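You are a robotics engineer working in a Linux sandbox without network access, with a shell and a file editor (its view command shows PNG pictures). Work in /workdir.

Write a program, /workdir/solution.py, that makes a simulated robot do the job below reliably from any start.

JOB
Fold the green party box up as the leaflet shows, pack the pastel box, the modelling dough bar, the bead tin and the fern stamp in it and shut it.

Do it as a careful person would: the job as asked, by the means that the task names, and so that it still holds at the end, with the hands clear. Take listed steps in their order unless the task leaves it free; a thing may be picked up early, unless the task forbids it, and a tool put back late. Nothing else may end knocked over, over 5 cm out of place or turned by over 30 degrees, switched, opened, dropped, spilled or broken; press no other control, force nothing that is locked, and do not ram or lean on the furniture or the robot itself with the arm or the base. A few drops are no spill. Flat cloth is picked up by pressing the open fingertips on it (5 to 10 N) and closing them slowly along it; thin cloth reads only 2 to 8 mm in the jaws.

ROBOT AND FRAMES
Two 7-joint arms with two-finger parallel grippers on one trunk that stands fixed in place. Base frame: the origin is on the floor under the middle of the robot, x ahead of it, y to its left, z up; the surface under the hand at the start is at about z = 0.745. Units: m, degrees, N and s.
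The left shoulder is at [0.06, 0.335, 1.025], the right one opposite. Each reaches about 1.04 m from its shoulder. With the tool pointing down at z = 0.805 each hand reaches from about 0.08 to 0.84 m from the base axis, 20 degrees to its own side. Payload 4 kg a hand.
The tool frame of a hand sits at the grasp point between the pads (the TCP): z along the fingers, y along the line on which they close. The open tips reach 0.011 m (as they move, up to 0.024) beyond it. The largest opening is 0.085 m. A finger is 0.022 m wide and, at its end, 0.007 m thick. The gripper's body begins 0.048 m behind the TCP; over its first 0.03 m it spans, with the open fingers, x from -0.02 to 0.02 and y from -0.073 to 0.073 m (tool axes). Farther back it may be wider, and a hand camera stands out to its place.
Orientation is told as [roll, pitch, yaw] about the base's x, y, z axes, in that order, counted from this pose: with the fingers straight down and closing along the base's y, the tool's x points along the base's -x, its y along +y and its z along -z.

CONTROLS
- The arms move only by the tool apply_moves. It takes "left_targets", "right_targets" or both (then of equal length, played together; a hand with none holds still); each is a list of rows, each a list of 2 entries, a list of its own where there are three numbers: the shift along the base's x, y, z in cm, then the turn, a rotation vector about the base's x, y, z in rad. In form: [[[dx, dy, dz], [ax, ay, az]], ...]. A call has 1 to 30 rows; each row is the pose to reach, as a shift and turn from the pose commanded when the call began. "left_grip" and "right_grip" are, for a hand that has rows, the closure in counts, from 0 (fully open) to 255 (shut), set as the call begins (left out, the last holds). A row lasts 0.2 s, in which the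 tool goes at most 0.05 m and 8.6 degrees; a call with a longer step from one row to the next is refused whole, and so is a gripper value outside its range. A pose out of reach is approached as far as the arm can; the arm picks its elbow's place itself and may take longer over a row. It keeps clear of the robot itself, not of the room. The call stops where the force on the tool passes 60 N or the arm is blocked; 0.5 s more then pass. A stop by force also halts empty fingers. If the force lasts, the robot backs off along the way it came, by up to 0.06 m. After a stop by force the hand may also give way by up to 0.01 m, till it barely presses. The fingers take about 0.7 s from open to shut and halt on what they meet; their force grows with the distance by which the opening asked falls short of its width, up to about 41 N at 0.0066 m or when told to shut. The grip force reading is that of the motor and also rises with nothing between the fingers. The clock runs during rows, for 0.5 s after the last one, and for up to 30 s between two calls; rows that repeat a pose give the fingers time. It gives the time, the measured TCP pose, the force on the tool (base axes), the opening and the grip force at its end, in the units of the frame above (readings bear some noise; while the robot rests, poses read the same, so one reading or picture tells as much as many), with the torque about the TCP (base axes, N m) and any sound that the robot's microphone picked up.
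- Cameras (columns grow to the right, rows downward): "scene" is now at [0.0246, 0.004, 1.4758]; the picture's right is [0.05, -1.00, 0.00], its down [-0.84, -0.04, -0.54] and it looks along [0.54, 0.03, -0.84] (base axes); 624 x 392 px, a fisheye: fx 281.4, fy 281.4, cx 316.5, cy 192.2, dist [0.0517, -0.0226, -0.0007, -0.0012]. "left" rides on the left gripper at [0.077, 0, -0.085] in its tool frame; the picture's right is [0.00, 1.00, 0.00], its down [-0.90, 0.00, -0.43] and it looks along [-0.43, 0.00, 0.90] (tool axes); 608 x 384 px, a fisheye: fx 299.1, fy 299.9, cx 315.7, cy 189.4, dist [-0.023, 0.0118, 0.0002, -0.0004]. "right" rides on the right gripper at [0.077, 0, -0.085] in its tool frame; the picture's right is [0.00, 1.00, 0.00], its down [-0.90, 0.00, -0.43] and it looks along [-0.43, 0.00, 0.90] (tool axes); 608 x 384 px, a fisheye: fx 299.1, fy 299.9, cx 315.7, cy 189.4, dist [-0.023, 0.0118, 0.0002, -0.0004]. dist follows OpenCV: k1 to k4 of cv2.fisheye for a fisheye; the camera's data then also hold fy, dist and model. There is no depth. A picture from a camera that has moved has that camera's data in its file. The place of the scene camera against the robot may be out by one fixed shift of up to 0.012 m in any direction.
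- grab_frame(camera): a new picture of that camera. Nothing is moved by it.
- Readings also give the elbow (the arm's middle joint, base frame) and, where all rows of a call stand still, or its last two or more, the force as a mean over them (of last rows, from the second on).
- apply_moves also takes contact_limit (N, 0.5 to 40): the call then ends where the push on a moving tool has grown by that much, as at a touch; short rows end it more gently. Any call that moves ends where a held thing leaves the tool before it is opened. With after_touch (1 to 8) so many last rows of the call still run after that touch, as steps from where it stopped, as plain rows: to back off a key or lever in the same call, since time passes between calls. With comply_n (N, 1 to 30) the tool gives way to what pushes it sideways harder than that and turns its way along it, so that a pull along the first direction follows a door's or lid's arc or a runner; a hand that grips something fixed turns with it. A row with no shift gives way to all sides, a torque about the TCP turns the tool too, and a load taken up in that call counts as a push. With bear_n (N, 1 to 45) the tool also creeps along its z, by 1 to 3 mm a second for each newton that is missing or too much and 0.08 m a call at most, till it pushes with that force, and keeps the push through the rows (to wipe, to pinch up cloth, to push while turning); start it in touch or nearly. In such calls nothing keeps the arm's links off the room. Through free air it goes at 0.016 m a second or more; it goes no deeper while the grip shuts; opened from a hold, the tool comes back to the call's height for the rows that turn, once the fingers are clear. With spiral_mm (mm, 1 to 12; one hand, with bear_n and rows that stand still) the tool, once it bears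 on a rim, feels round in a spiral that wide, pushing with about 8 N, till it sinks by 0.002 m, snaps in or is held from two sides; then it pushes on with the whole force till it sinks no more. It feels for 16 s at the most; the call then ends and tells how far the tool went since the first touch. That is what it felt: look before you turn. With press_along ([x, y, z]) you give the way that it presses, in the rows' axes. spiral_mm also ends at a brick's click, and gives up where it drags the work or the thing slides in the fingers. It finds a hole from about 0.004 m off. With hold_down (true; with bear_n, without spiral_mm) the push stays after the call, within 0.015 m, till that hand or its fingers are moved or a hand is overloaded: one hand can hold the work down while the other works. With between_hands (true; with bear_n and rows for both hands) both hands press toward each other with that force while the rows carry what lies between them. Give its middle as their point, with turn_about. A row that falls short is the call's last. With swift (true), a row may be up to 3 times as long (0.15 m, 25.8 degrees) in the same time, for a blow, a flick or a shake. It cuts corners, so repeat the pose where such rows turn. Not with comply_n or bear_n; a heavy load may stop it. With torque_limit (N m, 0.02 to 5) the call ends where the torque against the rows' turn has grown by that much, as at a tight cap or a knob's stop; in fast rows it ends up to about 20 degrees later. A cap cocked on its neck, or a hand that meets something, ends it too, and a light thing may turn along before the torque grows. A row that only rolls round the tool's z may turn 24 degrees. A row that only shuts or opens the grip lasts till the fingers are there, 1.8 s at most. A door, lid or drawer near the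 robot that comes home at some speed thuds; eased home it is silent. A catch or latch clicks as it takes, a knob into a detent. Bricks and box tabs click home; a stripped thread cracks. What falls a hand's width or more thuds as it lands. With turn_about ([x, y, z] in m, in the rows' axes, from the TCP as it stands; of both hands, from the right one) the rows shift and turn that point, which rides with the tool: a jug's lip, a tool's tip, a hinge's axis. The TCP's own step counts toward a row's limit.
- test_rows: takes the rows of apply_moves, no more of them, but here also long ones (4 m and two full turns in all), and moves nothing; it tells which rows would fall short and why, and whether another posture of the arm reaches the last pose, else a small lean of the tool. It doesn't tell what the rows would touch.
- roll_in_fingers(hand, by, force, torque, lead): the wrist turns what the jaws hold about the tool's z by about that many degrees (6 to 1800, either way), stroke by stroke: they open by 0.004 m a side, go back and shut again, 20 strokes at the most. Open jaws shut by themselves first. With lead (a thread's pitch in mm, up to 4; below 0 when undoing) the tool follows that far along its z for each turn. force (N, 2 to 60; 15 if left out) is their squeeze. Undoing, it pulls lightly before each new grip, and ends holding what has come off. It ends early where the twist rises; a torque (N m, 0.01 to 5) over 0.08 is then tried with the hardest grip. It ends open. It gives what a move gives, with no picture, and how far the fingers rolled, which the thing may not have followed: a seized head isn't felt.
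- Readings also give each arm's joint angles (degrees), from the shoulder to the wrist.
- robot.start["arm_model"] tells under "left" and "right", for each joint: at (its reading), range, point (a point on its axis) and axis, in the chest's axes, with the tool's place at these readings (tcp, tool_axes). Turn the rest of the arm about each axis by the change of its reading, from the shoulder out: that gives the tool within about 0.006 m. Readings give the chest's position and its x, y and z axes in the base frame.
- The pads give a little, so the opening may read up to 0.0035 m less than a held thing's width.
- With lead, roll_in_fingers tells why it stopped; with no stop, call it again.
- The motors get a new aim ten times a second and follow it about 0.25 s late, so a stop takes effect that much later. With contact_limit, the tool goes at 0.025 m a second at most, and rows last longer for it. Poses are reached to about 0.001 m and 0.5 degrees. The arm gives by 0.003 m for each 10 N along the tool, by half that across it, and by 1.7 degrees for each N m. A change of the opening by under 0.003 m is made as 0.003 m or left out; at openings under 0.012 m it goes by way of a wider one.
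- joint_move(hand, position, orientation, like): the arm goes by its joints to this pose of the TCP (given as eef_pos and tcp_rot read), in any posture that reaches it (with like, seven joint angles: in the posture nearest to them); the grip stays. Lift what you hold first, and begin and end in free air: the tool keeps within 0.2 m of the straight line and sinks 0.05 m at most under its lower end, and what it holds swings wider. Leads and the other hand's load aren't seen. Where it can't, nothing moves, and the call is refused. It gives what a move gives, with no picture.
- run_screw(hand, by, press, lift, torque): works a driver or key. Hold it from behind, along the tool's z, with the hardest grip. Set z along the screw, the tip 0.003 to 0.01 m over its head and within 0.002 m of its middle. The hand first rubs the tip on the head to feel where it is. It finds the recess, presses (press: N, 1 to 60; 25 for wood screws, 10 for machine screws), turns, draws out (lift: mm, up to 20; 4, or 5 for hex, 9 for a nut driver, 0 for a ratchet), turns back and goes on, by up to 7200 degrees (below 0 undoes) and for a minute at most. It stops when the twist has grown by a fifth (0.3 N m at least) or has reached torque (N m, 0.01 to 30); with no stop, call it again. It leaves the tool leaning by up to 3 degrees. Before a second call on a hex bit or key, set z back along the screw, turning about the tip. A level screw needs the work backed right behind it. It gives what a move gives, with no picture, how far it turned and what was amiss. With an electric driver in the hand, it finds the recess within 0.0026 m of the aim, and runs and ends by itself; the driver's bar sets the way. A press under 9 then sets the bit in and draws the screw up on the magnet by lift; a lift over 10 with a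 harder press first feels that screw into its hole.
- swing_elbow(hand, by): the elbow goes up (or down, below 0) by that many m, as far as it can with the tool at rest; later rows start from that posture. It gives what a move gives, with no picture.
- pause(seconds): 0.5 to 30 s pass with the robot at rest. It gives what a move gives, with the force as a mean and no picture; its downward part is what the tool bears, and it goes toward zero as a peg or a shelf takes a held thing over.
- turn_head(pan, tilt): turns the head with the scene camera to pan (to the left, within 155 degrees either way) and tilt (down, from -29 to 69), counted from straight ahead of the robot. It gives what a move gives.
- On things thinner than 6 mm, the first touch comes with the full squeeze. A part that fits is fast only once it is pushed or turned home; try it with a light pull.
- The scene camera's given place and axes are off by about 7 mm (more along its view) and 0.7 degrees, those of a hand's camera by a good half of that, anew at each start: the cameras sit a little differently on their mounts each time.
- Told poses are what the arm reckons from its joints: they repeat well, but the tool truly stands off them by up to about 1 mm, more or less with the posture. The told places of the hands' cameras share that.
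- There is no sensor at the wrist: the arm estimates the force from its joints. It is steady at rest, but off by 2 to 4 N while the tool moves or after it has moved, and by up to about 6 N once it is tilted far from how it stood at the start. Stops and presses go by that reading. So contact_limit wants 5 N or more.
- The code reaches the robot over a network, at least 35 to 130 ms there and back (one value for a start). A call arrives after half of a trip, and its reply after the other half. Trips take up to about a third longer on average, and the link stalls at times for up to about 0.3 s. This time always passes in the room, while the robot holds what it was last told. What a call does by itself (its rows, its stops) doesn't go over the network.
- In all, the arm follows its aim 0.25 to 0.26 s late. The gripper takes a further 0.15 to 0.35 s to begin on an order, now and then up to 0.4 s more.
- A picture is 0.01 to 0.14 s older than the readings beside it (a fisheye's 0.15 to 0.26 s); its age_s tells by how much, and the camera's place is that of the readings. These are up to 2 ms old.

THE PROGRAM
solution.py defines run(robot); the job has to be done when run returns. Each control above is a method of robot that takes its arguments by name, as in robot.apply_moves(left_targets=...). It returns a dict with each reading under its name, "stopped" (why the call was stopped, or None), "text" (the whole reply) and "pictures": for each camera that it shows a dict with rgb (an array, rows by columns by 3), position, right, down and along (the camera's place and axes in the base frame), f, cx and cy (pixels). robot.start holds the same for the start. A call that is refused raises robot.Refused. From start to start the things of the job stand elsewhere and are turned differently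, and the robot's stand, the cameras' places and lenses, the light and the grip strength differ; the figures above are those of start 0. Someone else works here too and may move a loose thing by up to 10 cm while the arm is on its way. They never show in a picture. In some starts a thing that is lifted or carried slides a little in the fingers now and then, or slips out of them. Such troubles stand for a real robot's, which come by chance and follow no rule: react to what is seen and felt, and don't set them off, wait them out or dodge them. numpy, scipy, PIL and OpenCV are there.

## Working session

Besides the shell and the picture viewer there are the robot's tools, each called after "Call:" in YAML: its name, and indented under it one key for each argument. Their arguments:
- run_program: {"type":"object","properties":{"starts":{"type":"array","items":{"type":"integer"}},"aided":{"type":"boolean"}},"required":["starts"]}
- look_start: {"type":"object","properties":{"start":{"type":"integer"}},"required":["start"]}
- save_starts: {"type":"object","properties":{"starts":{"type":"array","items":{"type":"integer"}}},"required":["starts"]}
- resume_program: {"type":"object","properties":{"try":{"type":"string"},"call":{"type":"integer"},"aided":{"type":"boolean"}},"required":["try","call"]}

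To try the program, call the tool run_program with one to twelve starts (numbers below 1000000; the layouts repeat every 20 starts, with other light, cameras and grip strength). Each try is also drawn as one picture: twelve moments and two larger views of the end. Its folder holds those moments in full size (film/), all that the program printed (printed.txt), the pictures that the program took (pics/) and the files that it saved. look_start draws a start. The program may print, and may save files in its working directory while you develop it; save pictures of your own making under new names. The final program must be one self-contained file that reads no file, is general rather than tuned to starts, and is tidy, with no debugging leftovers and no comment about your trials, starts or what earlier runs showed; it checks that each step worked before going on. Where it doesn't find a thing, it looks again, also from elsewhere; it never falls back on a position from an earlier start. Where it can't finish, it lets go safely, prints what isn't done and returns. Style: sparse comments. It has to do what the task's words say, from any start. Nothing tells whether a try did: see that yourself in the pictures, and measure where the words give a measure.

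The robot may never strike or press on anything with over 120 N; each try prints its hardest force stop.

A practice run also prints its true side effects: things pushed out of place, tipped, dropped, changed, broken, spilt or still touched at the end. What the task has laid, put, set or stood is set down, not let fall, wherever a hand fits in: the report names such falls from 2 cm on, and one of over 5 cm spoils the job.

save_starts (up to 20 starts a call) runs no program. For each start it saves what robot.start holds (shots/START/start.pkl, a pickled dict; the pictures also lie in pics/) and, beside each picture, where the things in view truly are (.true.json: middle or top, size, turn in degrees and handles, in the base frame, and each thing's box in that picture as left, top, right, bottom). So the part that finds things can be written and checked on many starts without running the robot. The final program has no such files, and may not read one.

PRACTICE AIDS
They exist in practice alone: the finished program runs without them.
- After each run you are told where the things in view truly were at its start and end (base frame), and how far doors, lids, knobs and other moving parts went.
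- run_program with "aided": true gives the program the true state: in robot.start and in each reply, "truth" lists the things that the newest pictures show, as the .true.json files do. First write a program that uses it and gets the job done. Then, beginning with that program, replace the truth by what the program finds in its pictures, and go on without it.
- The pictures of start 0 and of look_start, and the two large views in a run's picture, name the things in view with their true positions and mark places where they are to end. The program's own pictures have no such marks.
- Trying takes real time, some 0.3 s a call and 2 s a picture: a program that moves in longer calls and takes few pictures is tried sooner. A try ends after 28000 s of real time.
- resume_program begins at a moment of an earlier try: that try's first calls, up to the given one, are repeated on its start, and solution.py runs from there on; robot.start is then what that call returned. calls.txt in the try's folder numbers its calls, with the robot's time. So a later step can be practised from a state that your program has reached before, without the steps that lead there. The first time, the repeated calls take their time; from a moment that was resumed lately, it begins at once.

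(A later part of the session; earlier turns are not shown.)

```bash
cd /workdir && ./V 050_start19 25 | cut -c1-170
```

```text
28 LOCATE 1.00 [452. 191.4 -83.7] d(-1,1,-0.3) sd [0.4 0.5 0.1] |
 plan [452. 191.4 -83.7] -> [450. 196. -95.] edge 274.0 margins [20. 42.2 32.8]
33 LOCATE left 0.98 [451.7 192.5 -83.6] d(1,1,-0.1) sd [0.2 0.2 0.1] |
37 lay_blank_ready>press L (-129 0 2) F(-0 -1 26) w86 d(1,1,-0.1)
38 lay_blank_ready>carry_along L (-128 20 1) F(2 -10 23) w87 d(-1,2,-4.6)
40 lay_blank_ready L (-129 -1 18) F(2 -1 -1) w85 d(1,5,6.1)
41 . L (-128 -1 58) F(0 -1 -1) w85 
46 LOCATE 1.00 [454.5 194.6 -88.7] d(-0,0,-0.3) sd [0.4 0.5 0.1] |
 plan [454.5 194.6 -88.7] -> [450. 188. -90.] edge 274.0 margins [16. 48. 18.4]
51 LOCATE left 0.98 [454.1 195.8 -88.7] d(1,1,-0.2) sd [0.2 0.2 0.1] |
56 lay_blank_ready>press L (-128 0 2) F(-2 -3 27) w86 d(1,1,-0.2)
57 lay_blank_ready>carry_along L (-127 -1 2) F(-11 0 26) w86 
58 lay_blank_ready L (-129 -2 16) F(2 -1 -2) w85 d(-2,4,1.1)
59 . L (-129 -2 57) F(0 -1 -1) w85 
64 LOCATE 1.00 [452.8 189.1 -88.7] d(-1,1,-0.3) sd [0.4 0.5 0.1] |
 plan [452.8 189.1 -88.7] -> [450. 188. -90.] edge 274.0 margins [16. 48. 18.4]
69 LOCATE left 0.98 [452.6 190.3 -88.7] d(0,1,-0.2) sd [0.2 0.2 0.1] |
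74 lay_blank_ready>press L (-128 0 2) F(-0 -2 27) w86 d(0,1,-0.2)
75 lay_blank_ready>carry_along L (-127 -0 2) F(-2 -2 28) w86 
76 lay_blank_ready L (-129 -1 17) F(-1 0 -0) w85 d(-2,3,1.1)
77 . L (-129 -2 57) F(0 2 -2) w85 
82 LOCATE 1.00 [452.4 188.8 -88.7] d(-1,1,-0.3) sd [0.4 0.5 0.1] |
 plan [452.4 188.8 -88.7] -> [450. 188. -90.] edge 274.0 margins [16. 48. 18.4]
87 LOCATE left 0.98 [452.2 190.1 -88.7] d(0,1,-0.2) sd [0.2 0.2 0.1] |
91 lay_blank_ready>press L (-128 1 2) F(-1 -2 26) w86 d(0,1,-0.2)
92 lay_blank_ready>carry_along L (-127 1 2) F(-2 -5 26) w86 
93 lay_blank_ready L (-128 -1 17) F(1 -1 1) w85 d(-1,3,1.1)
94 . L (-128 -2 57) F(-1 -1 -1) w85 
 cal ['right', 'right', 'right'] 0.97 [452.9 189.4 -88.4 0.6 -0.3 0.7 -0.4 2.2 0.4] (453.0, 189.0, (-88.8), 0)
 cal ['scene'] 1.00 [ 0.4 0.3 0.7 1.8 7.5 -8.3] (453.0, 189.0, (-88.8), 0)
120 LOCATE 0.93 [452.7 189.6 -88.3] d(1,0,-0.5) sd [0.4 0.5 0.2] |
125 crease_back>press L (-30 90 4) F(-2 -0 32) w86 d(1,0,-0.5)
128 LOCATE right 0.96 [451.6 190.5 -88.4] d(2,1,-0.5) sd [0.1 0.2 0.1] |
132 crease_back>bite R (30 -97 3) F(3 -9 2) w43 d(2,1,-0.5)
133 crease_back R (30 9 168) F(0 -6 5) w43 d(1,35,-0.5) TILT63 B=62 F=6
135 . R (30 -118 134) F(1 -1 -1) w42 d(2,5,-0.5) TILT18 B=18 F=0 lo=2
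136 . L (-30 86 13) F(-0 0 -1) w85 d(1,3,-0.5) TILT20
137 . L (-30 87 73) F(0 1 -1) w85 TILT20
138 crease_back>press L (-15 14 13) F(1 0 2) w85 d(0,-1,-0.5) B=22
143 . L (-14 14 3) F(0 5 42) w86 
 scan back (18.0, 24.0)
149 LOCATE right 0.93 [449.5 190.4 -88.6] d(0,1,-0.3) sd [0.1 0.2 0.1] back=21 |
155 raise_front>bite R (25 -96 4) F(4 -20 5) w45 d(0,1,-0.3)
156 raise_front R (25 -74 49) F(6 -18 12) w44 d(0,2,-0.3) F=50
157 . R (26 -116 74) F(-1 -0 -1) w42 F=22
 scan front (20.0, 26.0)
163 LOCATE right 0.98 [450.8 190. -88.4] d(-0,1,-0.5) sd [0.3 0.3 0.1] front=21 back=21 |
164 . R (72 -145 67) F(-2 0 -0) w0 d(-0,1,-0.5)
165 . R (72 -137 6) F(-1 -2 1) w0 
167 . R (71 -41 33) F(0 -4 2) w0 F=133 lo=0
168 . R (71 -33 25) F(5 -11 11) w0 F=146 lfe=-25 rfe=-25
171 . R (72 -120 127) F(-0 0 -1) w0 d(-0,1,-0.1) F=89 lfe=-21 rfe=-21
182 raise_back>hold_side_panel>press R (194 -9 2) F(3 -5 36) w86 d(-0,0,-0.1)
183 raise_back L (-18 5 9) F(0 -1 -0) w85 
184 . L (-17 6 138) F(-1 -1 -1) w85 
187 LOCATE right 0.88 [450.4 188.4 -88.3] d(-2,1,-0.1) sd [0.3 0.2 0.1] front=92 back=22 lfe=-19 rfe=-21 |
188 . L (56 301 53) F(-0 1 -0) w0 d(-2,1,-0.2)
190 . L (56 77 67) F(3 3 4) w0 d(-2,1,0.1) B=87 L=3
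192 . L (56 87 41) F(2 2 2) w0 B=78
193 . L (56 41 35) F(0 5 2) w0 B=134
194 . L (55 36 30) F(-3 10 18) w0 d(-2,-0,0.1) B=142 rbe=-10
196 . L (56 136 106) F(1 -1 -1) w0 d(-2,-0,0.2) B=89 L=1 rbe=-16
197 . L (-204 130 150) F(2 0 0) w0 d(-2,-0,0.1) lbe=-16
205 LOCATE left 0.96 [450.1 190.7 -87.9] d(1,-0,-0.2) sd [0.2 0.2 0.1] front=90 back=89 lid=1 lbe=-19 lfe=-19 rbe=-17 rfe=-21 |
206 fold_ears>fold_ear L (-114 113 13) F(-1 -0 1) w0 d(1,-0,-0.3)
208 . L (-73 17 13) F(-1 0 1) w0 B=82 lbe=125 sw13 n296 q[-21, 38, -19, 135, 42, -12, 132]
209 . L (-51 38 13) F(-2 -1 -1) w0 B=79 lbe=161
210 . L (-133 -4 93) F(-1 0 -0) w0 lbe=83
211 . L (-118 -108 16) F(-1 -1 0) w0 
212 . L (-77 -14 16) F(-2 1 1) w0 d(1,1,-0.3) lfe=128
213 . L (-53 -34 15) F(-0 1 2) w0 F=84 lfe=161
214 . L (-137 3 96) F(-1 -1 -1) w0 lfe=83
225 hold_side_panel>press L (-195 -9 2) F(-1 -4 38) w86 d(-0,1,-0.3)
226 R (197 -10 10) F(-1 0 0) w85 
.227 R (196 -9 120) F(0 -0 0) w85 
235 LOCATE right 0.91 [450. 190.4 -87.9] d(-1,1,-0.3) sd [0.2 0.2 0.1] front=90 back=79 lid=1 lbe=83 lfe=85 rbe=-18 rfe=-22 |
236 fold_ears>fold_ear R (115 113 13) F(0 1 -0) w0 d(-1,1,-0.3)
238 . R (73 17 13) F(1 -1 -1) w0 rbe=125 sw5 n463 q[44, 45, -5, 104, 40, 7, 86]
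239 . R (51 38 14) F(-0 -1 0) w0 rbe=161 sw-4 n495 q[58, 48, 7, 98, 40, 12, 80]
240 . R (135 -4 94) F(-1 0 -1) w0 rbe=83
241 . R (118 -109 16) F(-1 -0 0) w0 
242 . R (76 -15 16) F(1 0 1) w0 F=90 rfe=129
243 . R (53 -34 16) F(1 3 1) w0 F=85 rfe=161
244 . R (136 3 96) F(1 -1 -2) w0 rfe=83
245 square_walls R (69 -102 42) F(-0 -1 1) w0 
246 . R (70 -73 42) F(1 -2 -1) w0 F=91
247 . R (124 126 135) F(1 1 0) w0 
248 . R (125 70 135) F(-1 1 -1) w0 
249 . R (190 -0 135) F(0 0 1) w0 
252 hold_base>press R (37 0 14) F(-0 0 0) w0 B=90
257 . R (37 1 5) F(1 -0 25) w0 
258 L (-195 -10 11) F(2 -1 -1) w85 
.259 L (-195 -10 122) F(1 0 -1) w85 
265 roll_side L (-201 -1 123) F(-1 -0 -2) w42 
268 LOCATE left 0.91 [451.1 191.1 -88.2] d(0,-0,-0.1) sd [0.2 0.2 0.1] front=86 back=89 lid=3 lbe=84 lfe=85 rbe=86 rfe=85 |
272 roll_side>bite L (-199 -1 3) F(-9 -1 3) w43 d(0,-0,-0.1)
273 roll_side L (-177 -1 49) F(-9 -2 4) w43 li=27 lt=23
274 . L (-209 -1 9) F(0 -1 2) w42 li=9 lt=7
 scan left inner (8.0, 20.0)
278 . L (-93 -1 114) F(-1 -0 -0) w42 B=86 F=87 lfe=87 li=18 lo=66 lt=16
279 . L (-162 0 79) F(-0 1 -0) w42 lfe=83 li=11 lo=35 lt=9
280 . L (-227 -0 120) F(1 -0 2) w42 
281 . L (-233 -0 55) F(-1 -1 4) w25 lo=29
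282 . L (-113 0 76) F(-3 -1 1) w25 lbe=89 lfe=89 li=14 lo=84 lt=13
283 . L (-103 0 73) F(-5 0 2) w25 lo=90
284 . L (-96 0 69) F(-4 0 4) w25 li=23 lt=29
285 . L (-90 0 61) F(-1 -0 8) w25 lt=54
286 . L (-89 0 54) F(-1 -2 6) w25 lt=76
287 . L (-89 0 50) F(-1 -1 7) w25 li=20 lt=91
288 . L (-85 -0 42) F(-1 0 4) w30 li=26 lt=96
289 . L (-83 -1 31) F(2 -1 2) w35 li=37
290 . L (-83 0 23) F(1 -1 3) w35 li=47 lt=98
291 . L (-87 -1 21) F(5 0 1) w26 li=59
292 . L (-89 -0 22) F(6 -2 2) w22 d(0,1,-0.1) li=64
293 . L (-91 -0 23) F(5 -0 5) w18 d(-1,1,-0.1) li=84 lt=83
294 roll_side>grip L (-96 0 23) F(0 -3 7) w9 li=109 lt=71
295 . L (-96 -0 25) F(1 -1 0) w30 li=101 lt=78
296 roll_side L (-94 -1 91) F(0 -1 -0) w30 
297 . L (-94 -0 86) F(1 1 1) w0 
298 . L (-94 -1 68) F(0 1 2) w0 
299 . L (-94 -0 62) F(1 -1 9) w0 li=98 lt=82 heard: click, click
300 . L (-94 -0 62) F(1 -3 13) w0 
301 . L (-93 -0 62) F(1 -4 17) w0 li=96 lt=84
302 . L (-93 -0 62) F(1 -5 22) w0 li=92 lt=88
303 . L (-95 0 80) F(1 -1 -1) w0 
304 . L (-94 -1 100) F(-0 0 -1) w0 
305 R (42 -3 12) F(0 -1 -0) w0 d(2,-1,-0.1)
.306 R (43 -4 102) F(0 1 -1) w0 d(2,-1,0.0)
312 hold_base>press L (-37 -0 6) F(1 -0 18) w0 d(2,-1,-0.1) TILT2
313 . L (-36 -0 6) F(3 1 23) w0 TILT1 li=86 lt=94
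314 . L (-36 -1 5) F(3 -3 28) w0 
317 roll_side R (201 -0 122) F(-1 -1 1) w42 
320 LOCATE right 0.86 [447.9 188.7 -88. ] d(-0,1,-0.2) sd [0.4 0.2 0.1] front=86 back=87 lid=2 lbe=90 lfe=90 lw=92 lt=90 li=90 rbe=86 rfe=85 |
325 roll_side>bite R (198 1 3) F(11 -1 5) w44 d(-0,1,-0.2)
326 roll_side R (178 0 47) F(10 -1 5) w43 d(-1,1,-0.2) ri=33 rt=15
327 . R (209 -1 9) F(-0 1 2) w42 d(-1,2,-0.2) ri=13 rt=2
 scan right inner (10.0, 20.0)
331 . R (93 -0 114) F(2 -1 0) w42 ri=26 rt=12
332 . R (163 -0 78) F(-1 -1 2) w42 d(-2,2,-0.2) ri=15 rt=4
333 . R (228 -0 120) F(-0 -1 1) w42 
334 . R (234 -0 55) F(-0 0 1) w25 
335 . R (113 -0 75) F(0 1 1) w25 ri=19 ro=83 rt=7
336 . R (104 0 73) F(2 1 3) w25 ro=90
337 . R (96 0 68) F(4 1 6) w25 rbe=90 rfe=90 ri=29 rt=23
338 . R (90 0 61) F(0 2 7) w25 rt=50
339 . R (89 1 54) F(-1 1 6) w26 ri=27 rt=73
340 . R (89 0 48) F(-0 1 6) w25 rt=94
341 . R (86 -1 42) F(0 -0 4) w31 ro=88 rt=98
342 . R (83 -0 32) F(-0 0 5) w34 ri=41
343 . R (83 -1 22) F(-2 -1 4) w34 ri=51
344 . R (88 0 21) F(-3 -1 1) w26 ri=62
345 . R (87 -0 21) F(-7 -0 0) w22 d(-2,1,-0.5) ri=68 rt=94
346 . R (90 -0 23) F(-8 -1 2) w16 d(-1,2,-0.5) ri=95 rt=76
347 roll_side>grip R (94 0 23) F(-4 -1 5) w10 d(-1,2,-0.2) ri=111 rt=69
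348 . R (94 -0 24) F(-1 -0 1) w30 ri=102 rt=77
349 roll_side R (95 0 92) F(-0 -1 -1) w30 
350 . R (95 -0 86) F(-1 -1 2) w0 
351 . R (94 0 68) F(1 0 1) w0 
352 . R (94 0 63) F(-0 -1 6) w0 d(-1,2,-0.5) ri=99 rt=80 heard: click, click
353 . R (94 0 63) F(-0 -1 9) w0 
354 . R (93 0 62) F(0 -2 12) w0 ro=90
355 . R (93 0 62) F(1 -2 14) w0 d(-1,2,-0.2)
356 . R (93 0 62) F(2 -3 17) w0 ri=96 rt=83
357 . R (93 0 62) F(3 -4 20) w0 ri=94 rt=85
358 . R (95 0 75) F(-1 -1 0) w0 F=89
359 . R (95 -0 95) F(-1 -1 -1) w0 B=89
360 L (-40 3 20) F(-1 1 -2) w0 d(-5,1,-0.9)
.361 L (-40 4 111) F(0 -0 -2) w0 
```

```bash
cd /workdir; ls; wc -l dev/p*.py dev/shim.py dev/steps.py dev/lab2.py; cat B V; cat dev/p1_geom.py
```

```text
B
L
LL
V
dev
pics
runs
shots
solution.py
start0
  112 dev/p1_geom.py
  203 dev/p2_vision.py
  132 dev/p3_arms.py
   64 dev/p4_plan.py
  145 dev/p5_base.py
  223 dev/p6_fold.py
   13 dev/p9_run.py
   80 dev/shim.py
  184 dev/steps.py
  137 dev/lab2.py
 1293 total
#!/bin/bash
# ./B [extra.py] builds a logging version; ./B final builds the clean one
cd /workdir
if [ "$1" = final ]; then cat dev/p[0-9]_*.py > solution.py; else cat dev/p[0-9]_*.py dev/shim.py $1 > solution.py; fi
python3 -c "import ast;ast.parse(open('solution.py').read())" && wc -l solution.py
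#!/bin/bash
# ./V run [from] [to]: condensed log
python3 - "$@" <<'P'
import sys,re,glob
d=sorted(glob.glob(f'/workdir/runs/*{sys.argv[1]}'))[-1]; a=int(sys.argv[2]) if len(sys.argv)>2 else 0; b=int(sys.argv[3]) if len(sys.argv)>3 else 9999
L=[l.rstrip() for l in open(d+'/log.txt')]; n=0; prev=None; pd=None
for i,l in enumerate(L):
    m=re.match(r'(\d+) (\S*)',l)
    if m: n=int(m[1])
    if not a<=n<=b: continue
    plain=m and re.search(r'd\([^)]*\)\s*$',l)
    nxt=re.match(r'(\d+) (\S*)',L[i+1]) if i+1<len(L) else None
    if plain and (re.search('park|jump|viewpoint|aside',m[2]) or (nxt and nxt[2]==m[2] and re.search('press|bite',m[2]))): continue
    if m and m[2]!='LOCATE':
        if m[2]==prev: l=l.replace(m[2],'.',1)
        prev=m[2]; k=re.search(r'd\([^)]*\)',l)
        if k and k[0]==pd: l=l.replace(k[0],'')
        if k: pd=k[0]
    print(re.sub(r'np.float64|\s+(?= )','',re.sub(r'(\.\d)\d{3,}',r'\1',l))[:200])
P
"""Folds the green party box from its flat blank, packs the four favours in it and shuts it.

Lengths are in mm, angles in degrees and heights count from the table top. The box frame has its
origin in the middle of the base panel, u toward the right wall and v toward the lid.
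"""
import cv2
import numpy as np
from scipy.spatial.transform import Rotation as Rot

TABLE = 745.0
DOWN = np.diag([-1.0, 1.0, -1.0])
FRONT, BACK = -90, 90
SIDE = {'left': -1, 'right': 1}
OTHER = {'left': 'right', 'right': 'left'}
HALF = 1.5  # half the card's thickness


class Trouble(Exception):
    """A step did not work out."""


def sin(deg):
    return np.sin(np.radians(deg))


def cos(deg):
    return np.cos(np.radians(deg))


def wrap(deg, period=360):
    return (deg + period / 2) % period - period / 2


def rot(vector):
    return Rot.from_rotvec(np.radians(vector)).as_matrix()


def rotvec(matrix):
    return np.degrees(Rot.from_matrix(matrix).as_rotvec())


def tool(camera, lean_u=0, lean_v=0):
    """Fingers down, the hand camera at that bearing from +u, the wrist leaning toward +u and +v."""
    return rot([-lean_v, lean_u, 0]) @ rot([0, 0, camera + 180]) @ DOWN


def tip_length(width):
    """How far the fingertips reach past the TCP at this opening."""
    return float(np.interp(width, [0, 20, 42, 64, 85], [24, 23.8, 22, 17.8, 11]))


class Frame:
    """A frame that lies on the table."""

    def __init__(self, x, y, yaw):
        self.x, self.y, self.yaw = x, y, yaw
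        self.origin, self.axes = np.array([x, y, 0.0]), rot([0, 0, yaw])

    def world(self, points):
        return np.asarray(points, float) @ self.axes.T + self.origin

    def local(self, points):
        return (np.asarray(points, float) - self.origin) @ self.axes

    def pose(self, point, turn, part=(0, 0, 24)):
        """The TCP pose that puts `part` of the hand (tool axes) at `point`."""
        turn = self.axes @ turn
        return self.world(point) - turn @ np.array(part, float), turn


WORLD = Frame(0, 0, 0)


def make_panels():
    """name -> (parent, point on the hinge, hinge axis, outline), as laid out in the flat blank."""
    def both(half):
        return half + [(-u, v) for u, v in half[::-1]]

    notch = [(11 * cos(a), -119.5 + 11 * sin(a)) for a in (72, 36, 0)]
    panels = {
        'base': (None, None, None, both([(98.3, -61.5), (98.3, 61.5)])),
        'front': ('base', (0, -61.5), (-1, 0), both(notch + [(95, -119.5), (95, -61.5)])),
        'back': ('base', (0, 61.5), (1, 0), both([(95, 61.5), (95, 120.5)])),
        'lid': ('back', (0, 120.5), (1, 0), both([(87.3, 120.5), (87.3, 240.5)])),
        'flap': ('lid', (0, 240.5), (1, 0), both([(82, 240.5), (82, 271), (79, 281), (72, 288), (61, 291.7)])),
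    }
    ear = [(95, 64), (147, 64), (151.6, 69), (151.6, 101), (127, 115), (95, 117)]
    wing = [(87.3, 122), (101, 127), (113, 137), (125, 153), (136, 173), (136, 215), (87.3, 232)]
    for side, k in SIDE.items():
        for name, parent, outline in (
                ('back ear', 'back', ear),
                ('front ear', 'front', [(u, -v) for u, v in ear]),
                ('wall', 'base', [(98.3, -61.5), (157.5, -61.5), (157.5, 61.5), (98.3, 61.5)]),
                ('top', side + ' wall', [(157.5, -58), (164.7, -58), (164.7, 58), (157.5, 58)]),
                ('inner', side + ' top', [(164.7, -58), (220, -55), (220, 55), (164.7, 58)]),
                ('wing', 'lid', wing)):
            panels[f'{side} {name}'] = (parent, (k * outline[0][0], 0), (0, -k), [(k * u, v) for u, v in outline])
    return panels


PANELS = make_panels()


def panel_frames(state):
    """name -> (rotation, shift) from the flat blank to the world, for a pose and crease angles."""
    frames = {'base': (rot([0, 0, state['yaw']]), np.array([state['x'], state['y'], HALF]))}
    for name, (parent, point, axis, _) in PANELS.items():
        if parent:
            turn, shift = frames[parent]
            fold, point = rot(np.array([*axis, 0]) * state[name]), np.array([*point, 0.0])
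            frames[name] = (turn @ fold, turn @ (point - fold @ point) + shift)
    return frames
```

```bash
cd /workdir; cat dev/p2_vision.py
```

```text
class View:
    """One picture with its camera. The camera's mounting error is part of the state."""

    def __init__(self, camera, picture):
        self.camera, self.lens = camera, picture
        self.rgb = np.asarray(picture['rgb'], np.float32)
        self.origin = np.array(picture['position']) * 1000 - [0, 0, TABLE]
        self.axes = np.array([picture[key] for key in ('right', 'down', 'along')])
        r, g, b = np.moveaxis(cv2.GaussianBlur(self.rgb, (0, 0), 0.7), -1, 0)
        card = ((g - r) > 0.07 * (g + r) + 3) & ((g - b) > 0.04 * (g + b) + 2)
        other = (np.maximum(r, b) > 60) & (r > 0.97 * g) & (r > 1.12 * b)
        self.evidence = card.astype(np.float32) - other

    def placed(self, state):
        error = np.array([state[self.camera, i] for i in range(6)])
        return self.origin + error[3:] @ self.axes, rot(error[:3]) @ self.axes

    def project(self, points, state):
        origin, axes = self.placed(state)
        x, y, z = np.moveaxis((points - origin) @ axes.T, -1, 0)
        r = np.hypot(x, y) + 1e-9
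        angle = np.arctan2(r, z)
        angle = angle * np.polyval([*self.lens['dist'][::-1], 1], np.minimum(angle, 1.4) ** 2)
        return np.stack([self.lens['cx'] + self.lens['f'] * angle * x / r,
                         self.lens['cy'] + self.lens['fy'] * angle * y / r], -1)

    def sample(self, image, pixels):
        pixels = pixels.astype(np.float32)
        return cv2.remap(image, pixels[..., 0], pixels[..., 1], cv2.INTER_LINEAR)


CELL = 4
MAP_X, MAP_Y = np.meshgrid(np.arange(120, 1000, CELL), np.arange(-700, 800, CELL), indexing='ij')
MAP = np.stack([MAP_X, MAP_Y, 0 * MAP_X], -1).astype(float)


def new_state():
    state = {name: 0.0 for name in ('x', 'y', 'yaw', *PANELS)}
    state.update({(camera, i): 0.0 for camera in ('scene', *SIDE) for i in range(6)})
    return state


def search(view, state, yaws):
    """The box's pose from anywhere on the table, by matching its shape in a view from above."""
    seen = view.sample(view.evidence, view.project(MAP + [0, 0, 2 * HALF], state))
    eye, reach, best = view.placed(state)[0], 110, (-np.inf, None)
    for yaw in yaws:
        shape = np.zeros((2 * reach + 1,) * 2, np.uint8)
        for name, (turn, shift) in panel_frames({**state, 'yaw': yaw}).items():
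            corners = np.array([(u, v, 0) for u, v in PANELS[name][3]]) @ turn.T + shift
            cast = eye + (corners - eye) * (eye[2] / (eye[2] - corners[:, 2:]))
            cells = (cast[:, :2] - [state['x'], state['y']]) / CELL + reach
            cv2.fillPoly(shape, [np.round(cells[:, ::-1]).astype(np.int32)], 1)
        rim = cv2.dilate(shape, np.ones((11, 11), np.uint8)) - shape
        score = cv2.filter2D(seen, -1, shape - rim.astype(np.float32), borderType=cv2.BORDER_CONSTANT)
        i, j = np.unravel_index(score.argmax(), score.shape)
        match = score[i, j] / (shape.sum() + rim.sum())
        if match > best[0]:
            best = match, {'x': float(MAP_X[i, j]), 'y': float(MAP_Y[i, j]), 'yaw': float(yaw)}
    return best


def rim_points(outline, spacing=4):
    """Points all round an outline, and the same a little way outside it."""
    corners = np.array([(u, v, 0) for u, v in outline])
    sense = np.sign(cv2.contourArea(np.float32(outline), True))
    points, outward = [], []
    for a, b in zip(corners, np.roll(corners, -1, 0)):
        length = np.linalg.norm(b - a)
        n = int(np.ceil(length / spacing))
        points += [a + (b - a) * (i + 0.5) / n for i in range(n)]
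        outward += [np.cross(b - a, [0, 0, sense]) / length] * n
    return np.array(points), np.array(outward)


RIMS = {name: rim_points(panel[3]) for name, panel in PANELS.items()}
OWNER = np.concatenate([[i] * len(rim[0]) for i, rim in enumerate(RIMS.values())])
RIM, OUTWARD = (np.vstack(part) for part in zip(*RIMS.values()))


def placed_points(state, owner, points):
    turns, shifts = (np.array(part) for part in zip(*panel_frames(state).values()))
    return np.einsum('nij,nj->ni', turns[owner], points) + shifts[owner]


def silhouette(view, state):
    """The rims of the faces that are turned to the camera, and their mask at twice the picture's size."""
    eye = view.placed(state)[0]
    facing = np.array([np.sign((eye - shift) @ turn[:, 2]) for turn, shift in panel_frames(state).values()])
    points = RIM + np.outer(facing[OWNER], [0, 0, HALF])
    pixels = view.project(placed_points(state, OWNER, points), state)
    mask = np.zeros(2 * np.array(view.rgb.shape[:2]), np.uint8)
    for i in range(len(PANELS)):
        cv2.fillPoly(mask, [np.round(pixels[OWNER == i] * 16 + 4).astype(np.int32)], 1, shift=3)
    return points, pixels, mask


def match_edges(view, state, reach):
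    """Seeks the green card's edge within `reach` pixels of the model's outline.

    Returns (panel, point on it, pixel found, edge normal) and how many points lay in plain view.
    """
    points, pixels, mask = silhouette(view, state)
    along = view.project(placed_points(state, OWNER, points + np.cross(OUTWARD, [0, 0, 1])), state) - pixels
    out = view.project(placed_points(state, OWNER, points + OUTWARD), state) - pixels
    length = np.linalg.norm(along, axis=1, keepdims=True)
    normal = along[:, ::-1] * [1, -1] / length
    normal *= np.sign(np.sum(normal * out, 1, keepdims=True))
    ray = lambda steps: pixels[:, None] + normal[:, None] * np.array(steps)[:, None]
    covered = view.sample(mask, ray([-3, -1.5, 1.5, 3, 4.5]) * 2 + 0.5) > 0
    use = covered[:, :2].all(1) & ~covered[:, 2:].any(1)
    steps = np.arange(-reach - 3, reach + 3.1, 0.5)
    colour, evidence = view.sample(view.rgb, ray(steps))[use], view.sample(view.evidence, ray(steps))[use]
    green = colour[..., 1] - colour[..., 0]
    inner, outer = green[:, :-12], green[:, 12:]
    good = (evidence[:, :-12] > 0.5) & (evidence[:, 12:] < 0.1) & (colour[:, 12:, 0] > 55) & (inner - outer > 14)
    share = np.lib.stride_tricks.sliding_window_view(green, 13, axis=1) - outer[..., None]
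    shift = 0.5 * np.clip(share / np.maximum(inner - outer, 1)[..., None], -0.3, 1.3).sum(-1) - 3.25
    good &= np.abs(shift) < 0.6
    pick = np.where(good, np.abs(steps[6:-6]) + np.abs(shift) * 2, np.inf).argmin(1)
    row = np.arange(len(pick))
    found, offset = good[row, pick], steps[6:-6][pick] + shift[row, pick]
    plain = (np.abs(view.sample(view.evidence, ray([-3, 3]))[use]) > 0.5).all(1)
    target = pixels[use] + normal[use] * offset[:, None]
    return (OWNER[use][found], points[use][found], target[found], normal[use][found]), int((plain | found).sum())


def fit(views, state, free, reaches=(10, 6, 4, 2.5, 2.5)):
    """Fits the model's outline to the pictures. `free` gives each unknown's expected spread.

    Returns the new state, the share of the visible outline that fits and the spreads that remain.
    """
    keys, spread = list(free), np.array(list(free.values()), float)
    at = lambda delta: {**state, **{key: state[key] + d for key, d in zip(keys, delta)}}
    delta = np.zeros(len(keys))
    for reach in reaches:
        matches, visible = zip(*(match_edges(view, at(delta), reach) for view in views))

        def misfit(delta):
            now = at(delta)
            return np.concatenate([np.sum((view.project(placed_points(now, owner, points), now) - target) * normal, 1)
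                                   for view, (owner, points, target, normal) in zip(views, matches)])

        error = misfit(delta)
        slope = np.column_stack([(misfit(delta + 0.05 * e) - error) / 0.05 for e in np.eye(len(keys))])
        step = np.zeros(len(keys))
        for _ in range(5):
            weight = 0.5 / (1 + ((error + slope @ step) / (0.25 * reach)) ** 2) ** 2
            information = slope.T * weight @ slope + np.diag(spread ** -2)
            step = -np.linalg.solve(information, slope.T @ (weight * error) + delta / spread ** 2)
        delta = delta + step
    share = np.sum(np.abs(misfit(delta)) < 1.3) / max(sum(visible), 30)
    return at(delta), share, dict(zip(keys, np.sqrt(np.diag(np.linalg.inv(information)))))


POSE = {'x': 30, 'y': 30, 'yaw': 10}


def mounting(camera):
    return {(camera, i): (0.7 if i < 3 else 12 if camera == 'scene' else 5) for i in range(6)}


def survey_table(view, state):
    """The x of the table's near edge, and for each map cell the distance to the other things on it."""
    above = view.sample(view.rgb, view.project(MAP, state))
    red, blue = above[..., 0], above[..., 2]
    middle = (MAP_Y[0] > -250) & (MAP_Y[0] < 500)
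    rise = np.percentile(np.log((red[4:] + 20) / (red[:-4] + 20))[:, middle], 30, axis=1)
    x = MAP_X[2:-2, 0]
    edge = float(x[np.argmax(rise * (x > 190) * (x < 450))]) + 6

    card = cv2.resize(silhouette(view, state)[2], view.rgb.shape[1::-1])
    card = view.sample(cv2.dilate(card, np.ones((5, 5), np.uint8)), view.project(MAP, state)) > 0
    top = (MAP_X > edge + 10) & (MAP_Y > -450) & (MAP_Y < 680) & ~card
    warmth = (red - blue) / (red + blue + 1)
    wood = np.median(warmth[top & (MAP_X < 700)])
    coloured = (warmth > wood + 0.25) | (above[..., 1] > 1.05 * red)
    strange = top & (coloured | (warmth < 0.5 * wood))
    solid = cv2.morphologyEx(np.uint8(strange & (coloured | (red < 190))), cv2.MORPH_OPEN, np.ones((4, 4), np.uint8))
    things = np.uint8(strange & (cv2.distanceTransform(1 - solid, cv2.DIST_L2, 5) < 65 / CELL))
    things = cv2.morphologyEx(things, cv2.MORPH_OPEN, np.ones((3, 3), np.uint8))
    for contour in cv2.findContours(things, cv2.RETR_EXTERNAL, cv2.CHAIN_APPROX_SIMPLE)[0]:
        cv2.fillPoly(things, [cv2.convexHull(contour)], 1)
    room = cv2.distanceTransform(1 - things, cv2.DIST_L2, 5) - cv2.distanceTransform(things, cv2.DIST_L2, 5)
    return edge, room * CELL


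def room_at(room, points):
    i = np.clip(np.round((points[..., 0] - MAP_X[0, 0]) / CELL).astype(int), 0, room.shape[0] - 1)
    j = np.clip(np.round((points[..., 1] - MAP_Y[0, 0]) / CELL).astype(int), 0, room.shape[1] - 1)
    return room[i, j]


def scan(views, state, name, angles):
    """The least and the greatest of these angles of a crease that agree with the pictures."""
    scores = np.zeros(len(angles))
    for view in views:
        evidence = cv2.resize(view.evidence, None, fx=2, fy=2)
        scores += [np.sum(evidence * silhouette(view, {**state, name: angle})[2]) / 4 for angle in angles]
    best = np.array(angles)[scores >= scores.max() - 0.06 * np.ptp(scores) - 12]
    return float(best.min()), float(best.max())
```

```bash
cd /workdir; cat dev/p3_arms.py dev/p4_plan.py
```

```text
def posture(hand, pose, swivel):
    """Joint angles for a TCP pose with the elbow swung outward by `swivel`, and the wrist's distance."""
    (point, turn), k = pose, -SIDE[hand]
    upper, fore = 420.8, 314.4
    line = point - 309.5 * turn[:, 2] - [60, 335 * k, 1025 - TABLE]
    distance = np.linalg.norm(line)
    line, n = line / distance, np.clip(distance, upper - fore + 1, upper + fore - 0.1)
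    out = np.cross([0, 0, k], line)
    out /= np.linalg.norm(out)
    elbow = np.cross(line, out) * k * cos(swivel) + out * sin(swivel)
    c = (upper ** 2 + n ** 2 - fore ** 2) / (2 * upper * n)
    y, z = np.cross(elbow, line), line * c + elbow * np.sqrt(1 - c * c)
    arm = np.column_stack([np.cross(y, z), y, z])
    bend = np.degrees(np.arccos((n ** 2 - upper ** 2 - fore ** 2) / (2 * upper * fore)))
    wrist = (arm @ rot([0, bend, 0])).T @ turn @ np.diag([-1, -1, 1])
    q1, q2, q3 = Rot.from_matrix(arm).as_euler('ZYZ', degrees=True)
    q5, q6, q7 = Rot.from_matrix(wrist).as_euler('ZYZ', degrees=True)
    return np.array([-k * q1, q2, k * q3, bend, k * q5, q6, k * q7]), distance


def within_reach(hand, pose, limit=715):
    """The pose, with the wrist tipped toward the shoulder about the fingertips as far as the reach requires."""
    tip, turn = pose[0] + 24 * pose[1][:, 2], pose[1]
    for _ in range(30):
        if posture(hand, (tip - 24 * turn[:, 2], turn), 0)[1] < limit:
            break
        axis = np.cross(turn[:, 2], tip - [60, -335 * SIDE[hand], 1025 - TABLE])
        turn = rot(axis / np.linalg.norm(axis)) @ turn
    return tip - 24 * turn[:, 2], turn


class Arms:
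    """Moves the hands to absolute poses (point, rotation)."""

    def __init__(self, robot):
        self.robot, self.reply = robot, robot.start
        self.aim = {hand: self.pose(hand) for hand in SIDE}

    def pose(self, hand):
        turn = Rot.from_euler('xyz', self.reply[hand + '_tcp_rot'], degrees=True).as_matrix()
        return np.array(self.reply[hand + '_eef_pos']) * 1000 - [0, 0, TABLE], turn @ DOWN

    def force(self, hand):
        return np.array(self.reply[hand + '_force'])

    def width(self, hand):
        return self.reply[hand + '_width'] * 1000

    def wait(self, seconds):
        self.reply = self.robot.pause(seconds=seconds)

    def rows(self, hand, way, step):
        rows, (p0, r0) = [], self.aim[hand]
        for p1, r1 in way:
            turn = rotvec(r1 @ r0.T)
            n = int(np.ceil(max(1, np.linalg.norm(p1 - p0) / step, np.linalg.norm(turn) / 8)))
            rows += [(p0 + (p1 - p0) * i / n, rot(turn * i / n) @ r0) for i in range(1, n + 1)]
            p0, r0 = p1, r1
        return rows

    def go(self, hand, *way, step=40, width=None, **options):
        """Follows the poses at `step` mm a row. Returns whether the hand got to the last one."""
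        rows = self.rows(hand, way, step)
        if width is not None:
            options[hand + '_grip'] = int(round(255 * (1 - width / 85)))
        while rows:
            now, rows = rows[:20], rows[20:]
            p0, r0 = self.aim[hand]
            targets = [[((p - p0) / 10).tolist(), np.radians(rotvec(r @ r0.T)).tolist()] for p, r in now]
            self.reply = self.robot.apply_moves(**{hand + '_targets': targets}, **options)
            stopped, (p, r) = self.reply['stopped'] or '', self.pose(hand)
            if 'left the tool' in stopped:
                self.aim[hand] = p, r
                passed = int(np.argmin([np.linalg.norm(q - p) for q, _ in now]))
                rows = self.rows(hand, now[passed:] + rows, step)
                continue
            load = np.linalg.norm(self.force(hand))
            short = np.linalg.norm(p - now[-1][0]) > 5 + 0.9 * load
            if stopped or short or np.linalg.norm(rotvec(r @ now[-1][1].T)) > 3 + 0.1 * load:
                self.aim[hand] = p, r
                return False
            self.aim[hand] = now[-1]
        return True

    def move(self, hand, *way, **options):
        if not self.go(hand, *way, **options):
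            raise Trouble(f'the {hand} hand was held up on its way')

    def grip(self, hand, width):
        self.go(hand, self.aim[hand], self.aim[hand], width=width)

    def raised(self, hand, by):
        return self.aim[hand][0] + [0, 0, by], self.aim[hand][1]

    def let_up(self, hand, by):
        """Takes a pressing hand off the work, straight up."""
        self.go(hand, self.raised(hand, 25), step=6)
        self.aim[hand] = self.pose(hand)
        self.move(hand, self.raised(hand, by))

    def jump(self, hand, pose, swivel=40):
        """Goes to a pose in free air by the joints, which also sets the elbow."""
        angles = Rot.from_matrix(pose[1] @ DOWN).as_euler('xyz', degrees=True)
        self.reply = self.robot.joint_move(hand=hand, position=((pose[0] + [0, 0, TABLE]) / 1000).tolist(),
                                           orientation=angles.tolist(), like=posture(hand, pose, swivel)[0].tolist())
        self.aim[hand] = self.pose(hand)
        self.move(hand, pose)

    def swing(self, hand, pose, swivel=40, **options):
        """Goes straight to a pose, rolling the way round that keeps the last joint off its stop."""
        (p0, r0), (p1, r1) = self.aim[hand], pose
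        axis = np.cross(r0[:, 2], r1[:, 2])
        tilt = axis / (np.linalg.norm(axis) + 1e-9) * np.degrees(np.arccos(np.clip(r0[:, 2] @ r1[:, 2], -1, 1)))
        roll = rotvec((rot(tilt) @ r0).T @ r1)[2]
        for roll in (roll, roll - np.copysign(360, roll)):
            n = int(np.ceil(max(1, np.linalg.norm(p1 - p0) / 40, (abs(roll) + np.linalg.norm(tilt)) / 8)))
            way = [(p0 + (p1 - p0) * t, rot(tilt * t) @ r0 @ rot([0, 0, roll * t])) for t in np.arange(1, n + 1) / n]
            last = [self.reply[hand + '_joint angles'][6]] + [posture(hand, p, swivel)[0][6] for p in way]
            if np.abs(np.diff(last)).max() < 180:
                break
        self.move(hand, *way, step=41, **options)

    def set_elbow(self, hand, swivel=40):
        wanted = posture(hand, self.aim[hand], swivel)[0]
        if np.abs(wanted - self.reply[hand + '_joint angles']).max() > 30:
            self.jump(hand, self.aim[hand], swivel)

    def park(self, hand):
        self.go(hand, within_reach(hand, self.raised(hand, max(0, 280 - self.aim[hand][0][2]))))
        self.jump(hand, WORLD.pose((290, -SIDE[hand] * 620, 300), tool(-SIDE[hand] * 20)))


def spread_out(points, places):
    """Points of the box frame in the world, for each of many places (x, y, yaw)."""
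    points, places = np.asarray(points, float), np.asarray(places, float)[..., None, :]
    c, s = cos(places[..., 2]), sin(places[..., 2])
    return np.stack([places[..., 0] + c * points[:, 0] - s * points[:, 1],
                     places[..., 1] + s * points[:, 0] + c * points[:, 1], 0 * c + points[:, 2]], -1)


def reach_margin(reaches, places):
    """How far the arms stay from full stretch and from their tightest bend for (hand, fingertip, turn)."""
    wrists = spread_out([np.array(tip) - 333 * turn[:, 2] for _, tip, turn in reaches], places)
    shoulders = [(60, -335 * SIDE[hand], 1025 - TABLE) for hand, _, _ in reaches]
    distance = np.linalg.norm(wrists - shoulders, axis=-1)
    return np.minimum(728 - distance, distance - 248).min(-1)


class Stage:
    """What a part of the job needs around the box: free table, table underneath, and the arms' reach."""

    def __init__(self, ideal, free, supported, reaches):
        self.ideal, self.free, self.supported, self.reaches = np.array(ideal), free, supported, reaches

    def cost(self, places, edge, room):
        margins = (room_at(room, spread_out(self.free, places)).min(-1),
                   spread_out(self.supported, places)[..., 0].min(-1) - edge,
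                   reach_margin(self.reaches, places))
        astray = np.linalg.norm((places - self.ideal) * [1, 1, 3], axis=-1)
        return sum(np.maximum(20 - margin, 0) ** 2 for margin in margins) + 2 * astray

    def best_place(self, edge, room):
        places = np.mgrid[330:580:8, 100:400:8, -115:-50:5].reshape(3, -1).T.astype(float)
        return places[self.cost(places, edge, room).argmin()]


BLANK = np.array([(u, v, 0) for u, v in
                  [corner for panel in PANELS.values() for corner in panel[3]]
                  + [(u, 292) for u in (-30, 0, 30)] + [(k * 224, v) for k in (-1, 1) for v in (-30, 0, 30)]])
TRAY = np.array([(k * 100, v, 0) for k in (-1, 1) for v in (-63, -30, 0, 30, 63)])

FOLDING = Stage(
    (450, 200, -87), np.vstack([BLANK, [(55, 312, 0), (245, 0, 0), (-245, 0, 0)]]),
    [(28, -128, 0), (72, -128, 0), (-232, -12, 0), (232, -12, 0)],
    [('left', (55, 295, 50), tool(BACK, 0, -8)), ('left', (55, 70, 205), tool(BACK, 0, 30)),
     ('left', (-95, 20, 15), tool(FRONT, -10, -26)), ('left', (-38, 0, 0), tool(FRONT, -10, -10)),
     ('right', (30, -15, 165), tool(180, 0, -6)), ('right', (94, 0, 90), tool(FRONT))])
PACKING = Stage(
    (430, 170, -90), np.vstack([TRAY, [(135, 63, 0)]]), TRAY,
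    [('right', (-42, -34, 85), tool(FRONT)), ('right', (10, 20, 230), tool(180)),
     ('left', (-35, -62, 30), tool(0, -22))])


def plan_slide(start, goal, outline, grasp, edge, room):
    """Places along a way from start to goal that passes the other things, with `grasp` on the table and in reach."""
    shifts = np.mgrid[-100:101:20, -100:101:20, -0.5:0.6:0.25].reshape(3, -1).T * [1, 1, goal[2] - start[2]]
    via = (start + goal) / 2 + shifts
    t = np.linspace(0, 1, 9)[1:, None, None]
    ways = np.concatenate([start + (via - start) * t, via + (goal - via) * t])
    margins = (room_at(room, spread_out(outline, ways)).min(-1),
               spread_out([grasp[1], (0, 0, 0)], ways)[..., 0].min(-1) - edge - 35,
               reach_margin([grasp], ways))
    costs = sum((np.maximum(20 - margin, 0) ** 2).mean(0) for margin in margins) + 0.2 * np.linalg.norm(shifts, axis=1)
    return costs.min(), ways[:, costs.argmin()]
```

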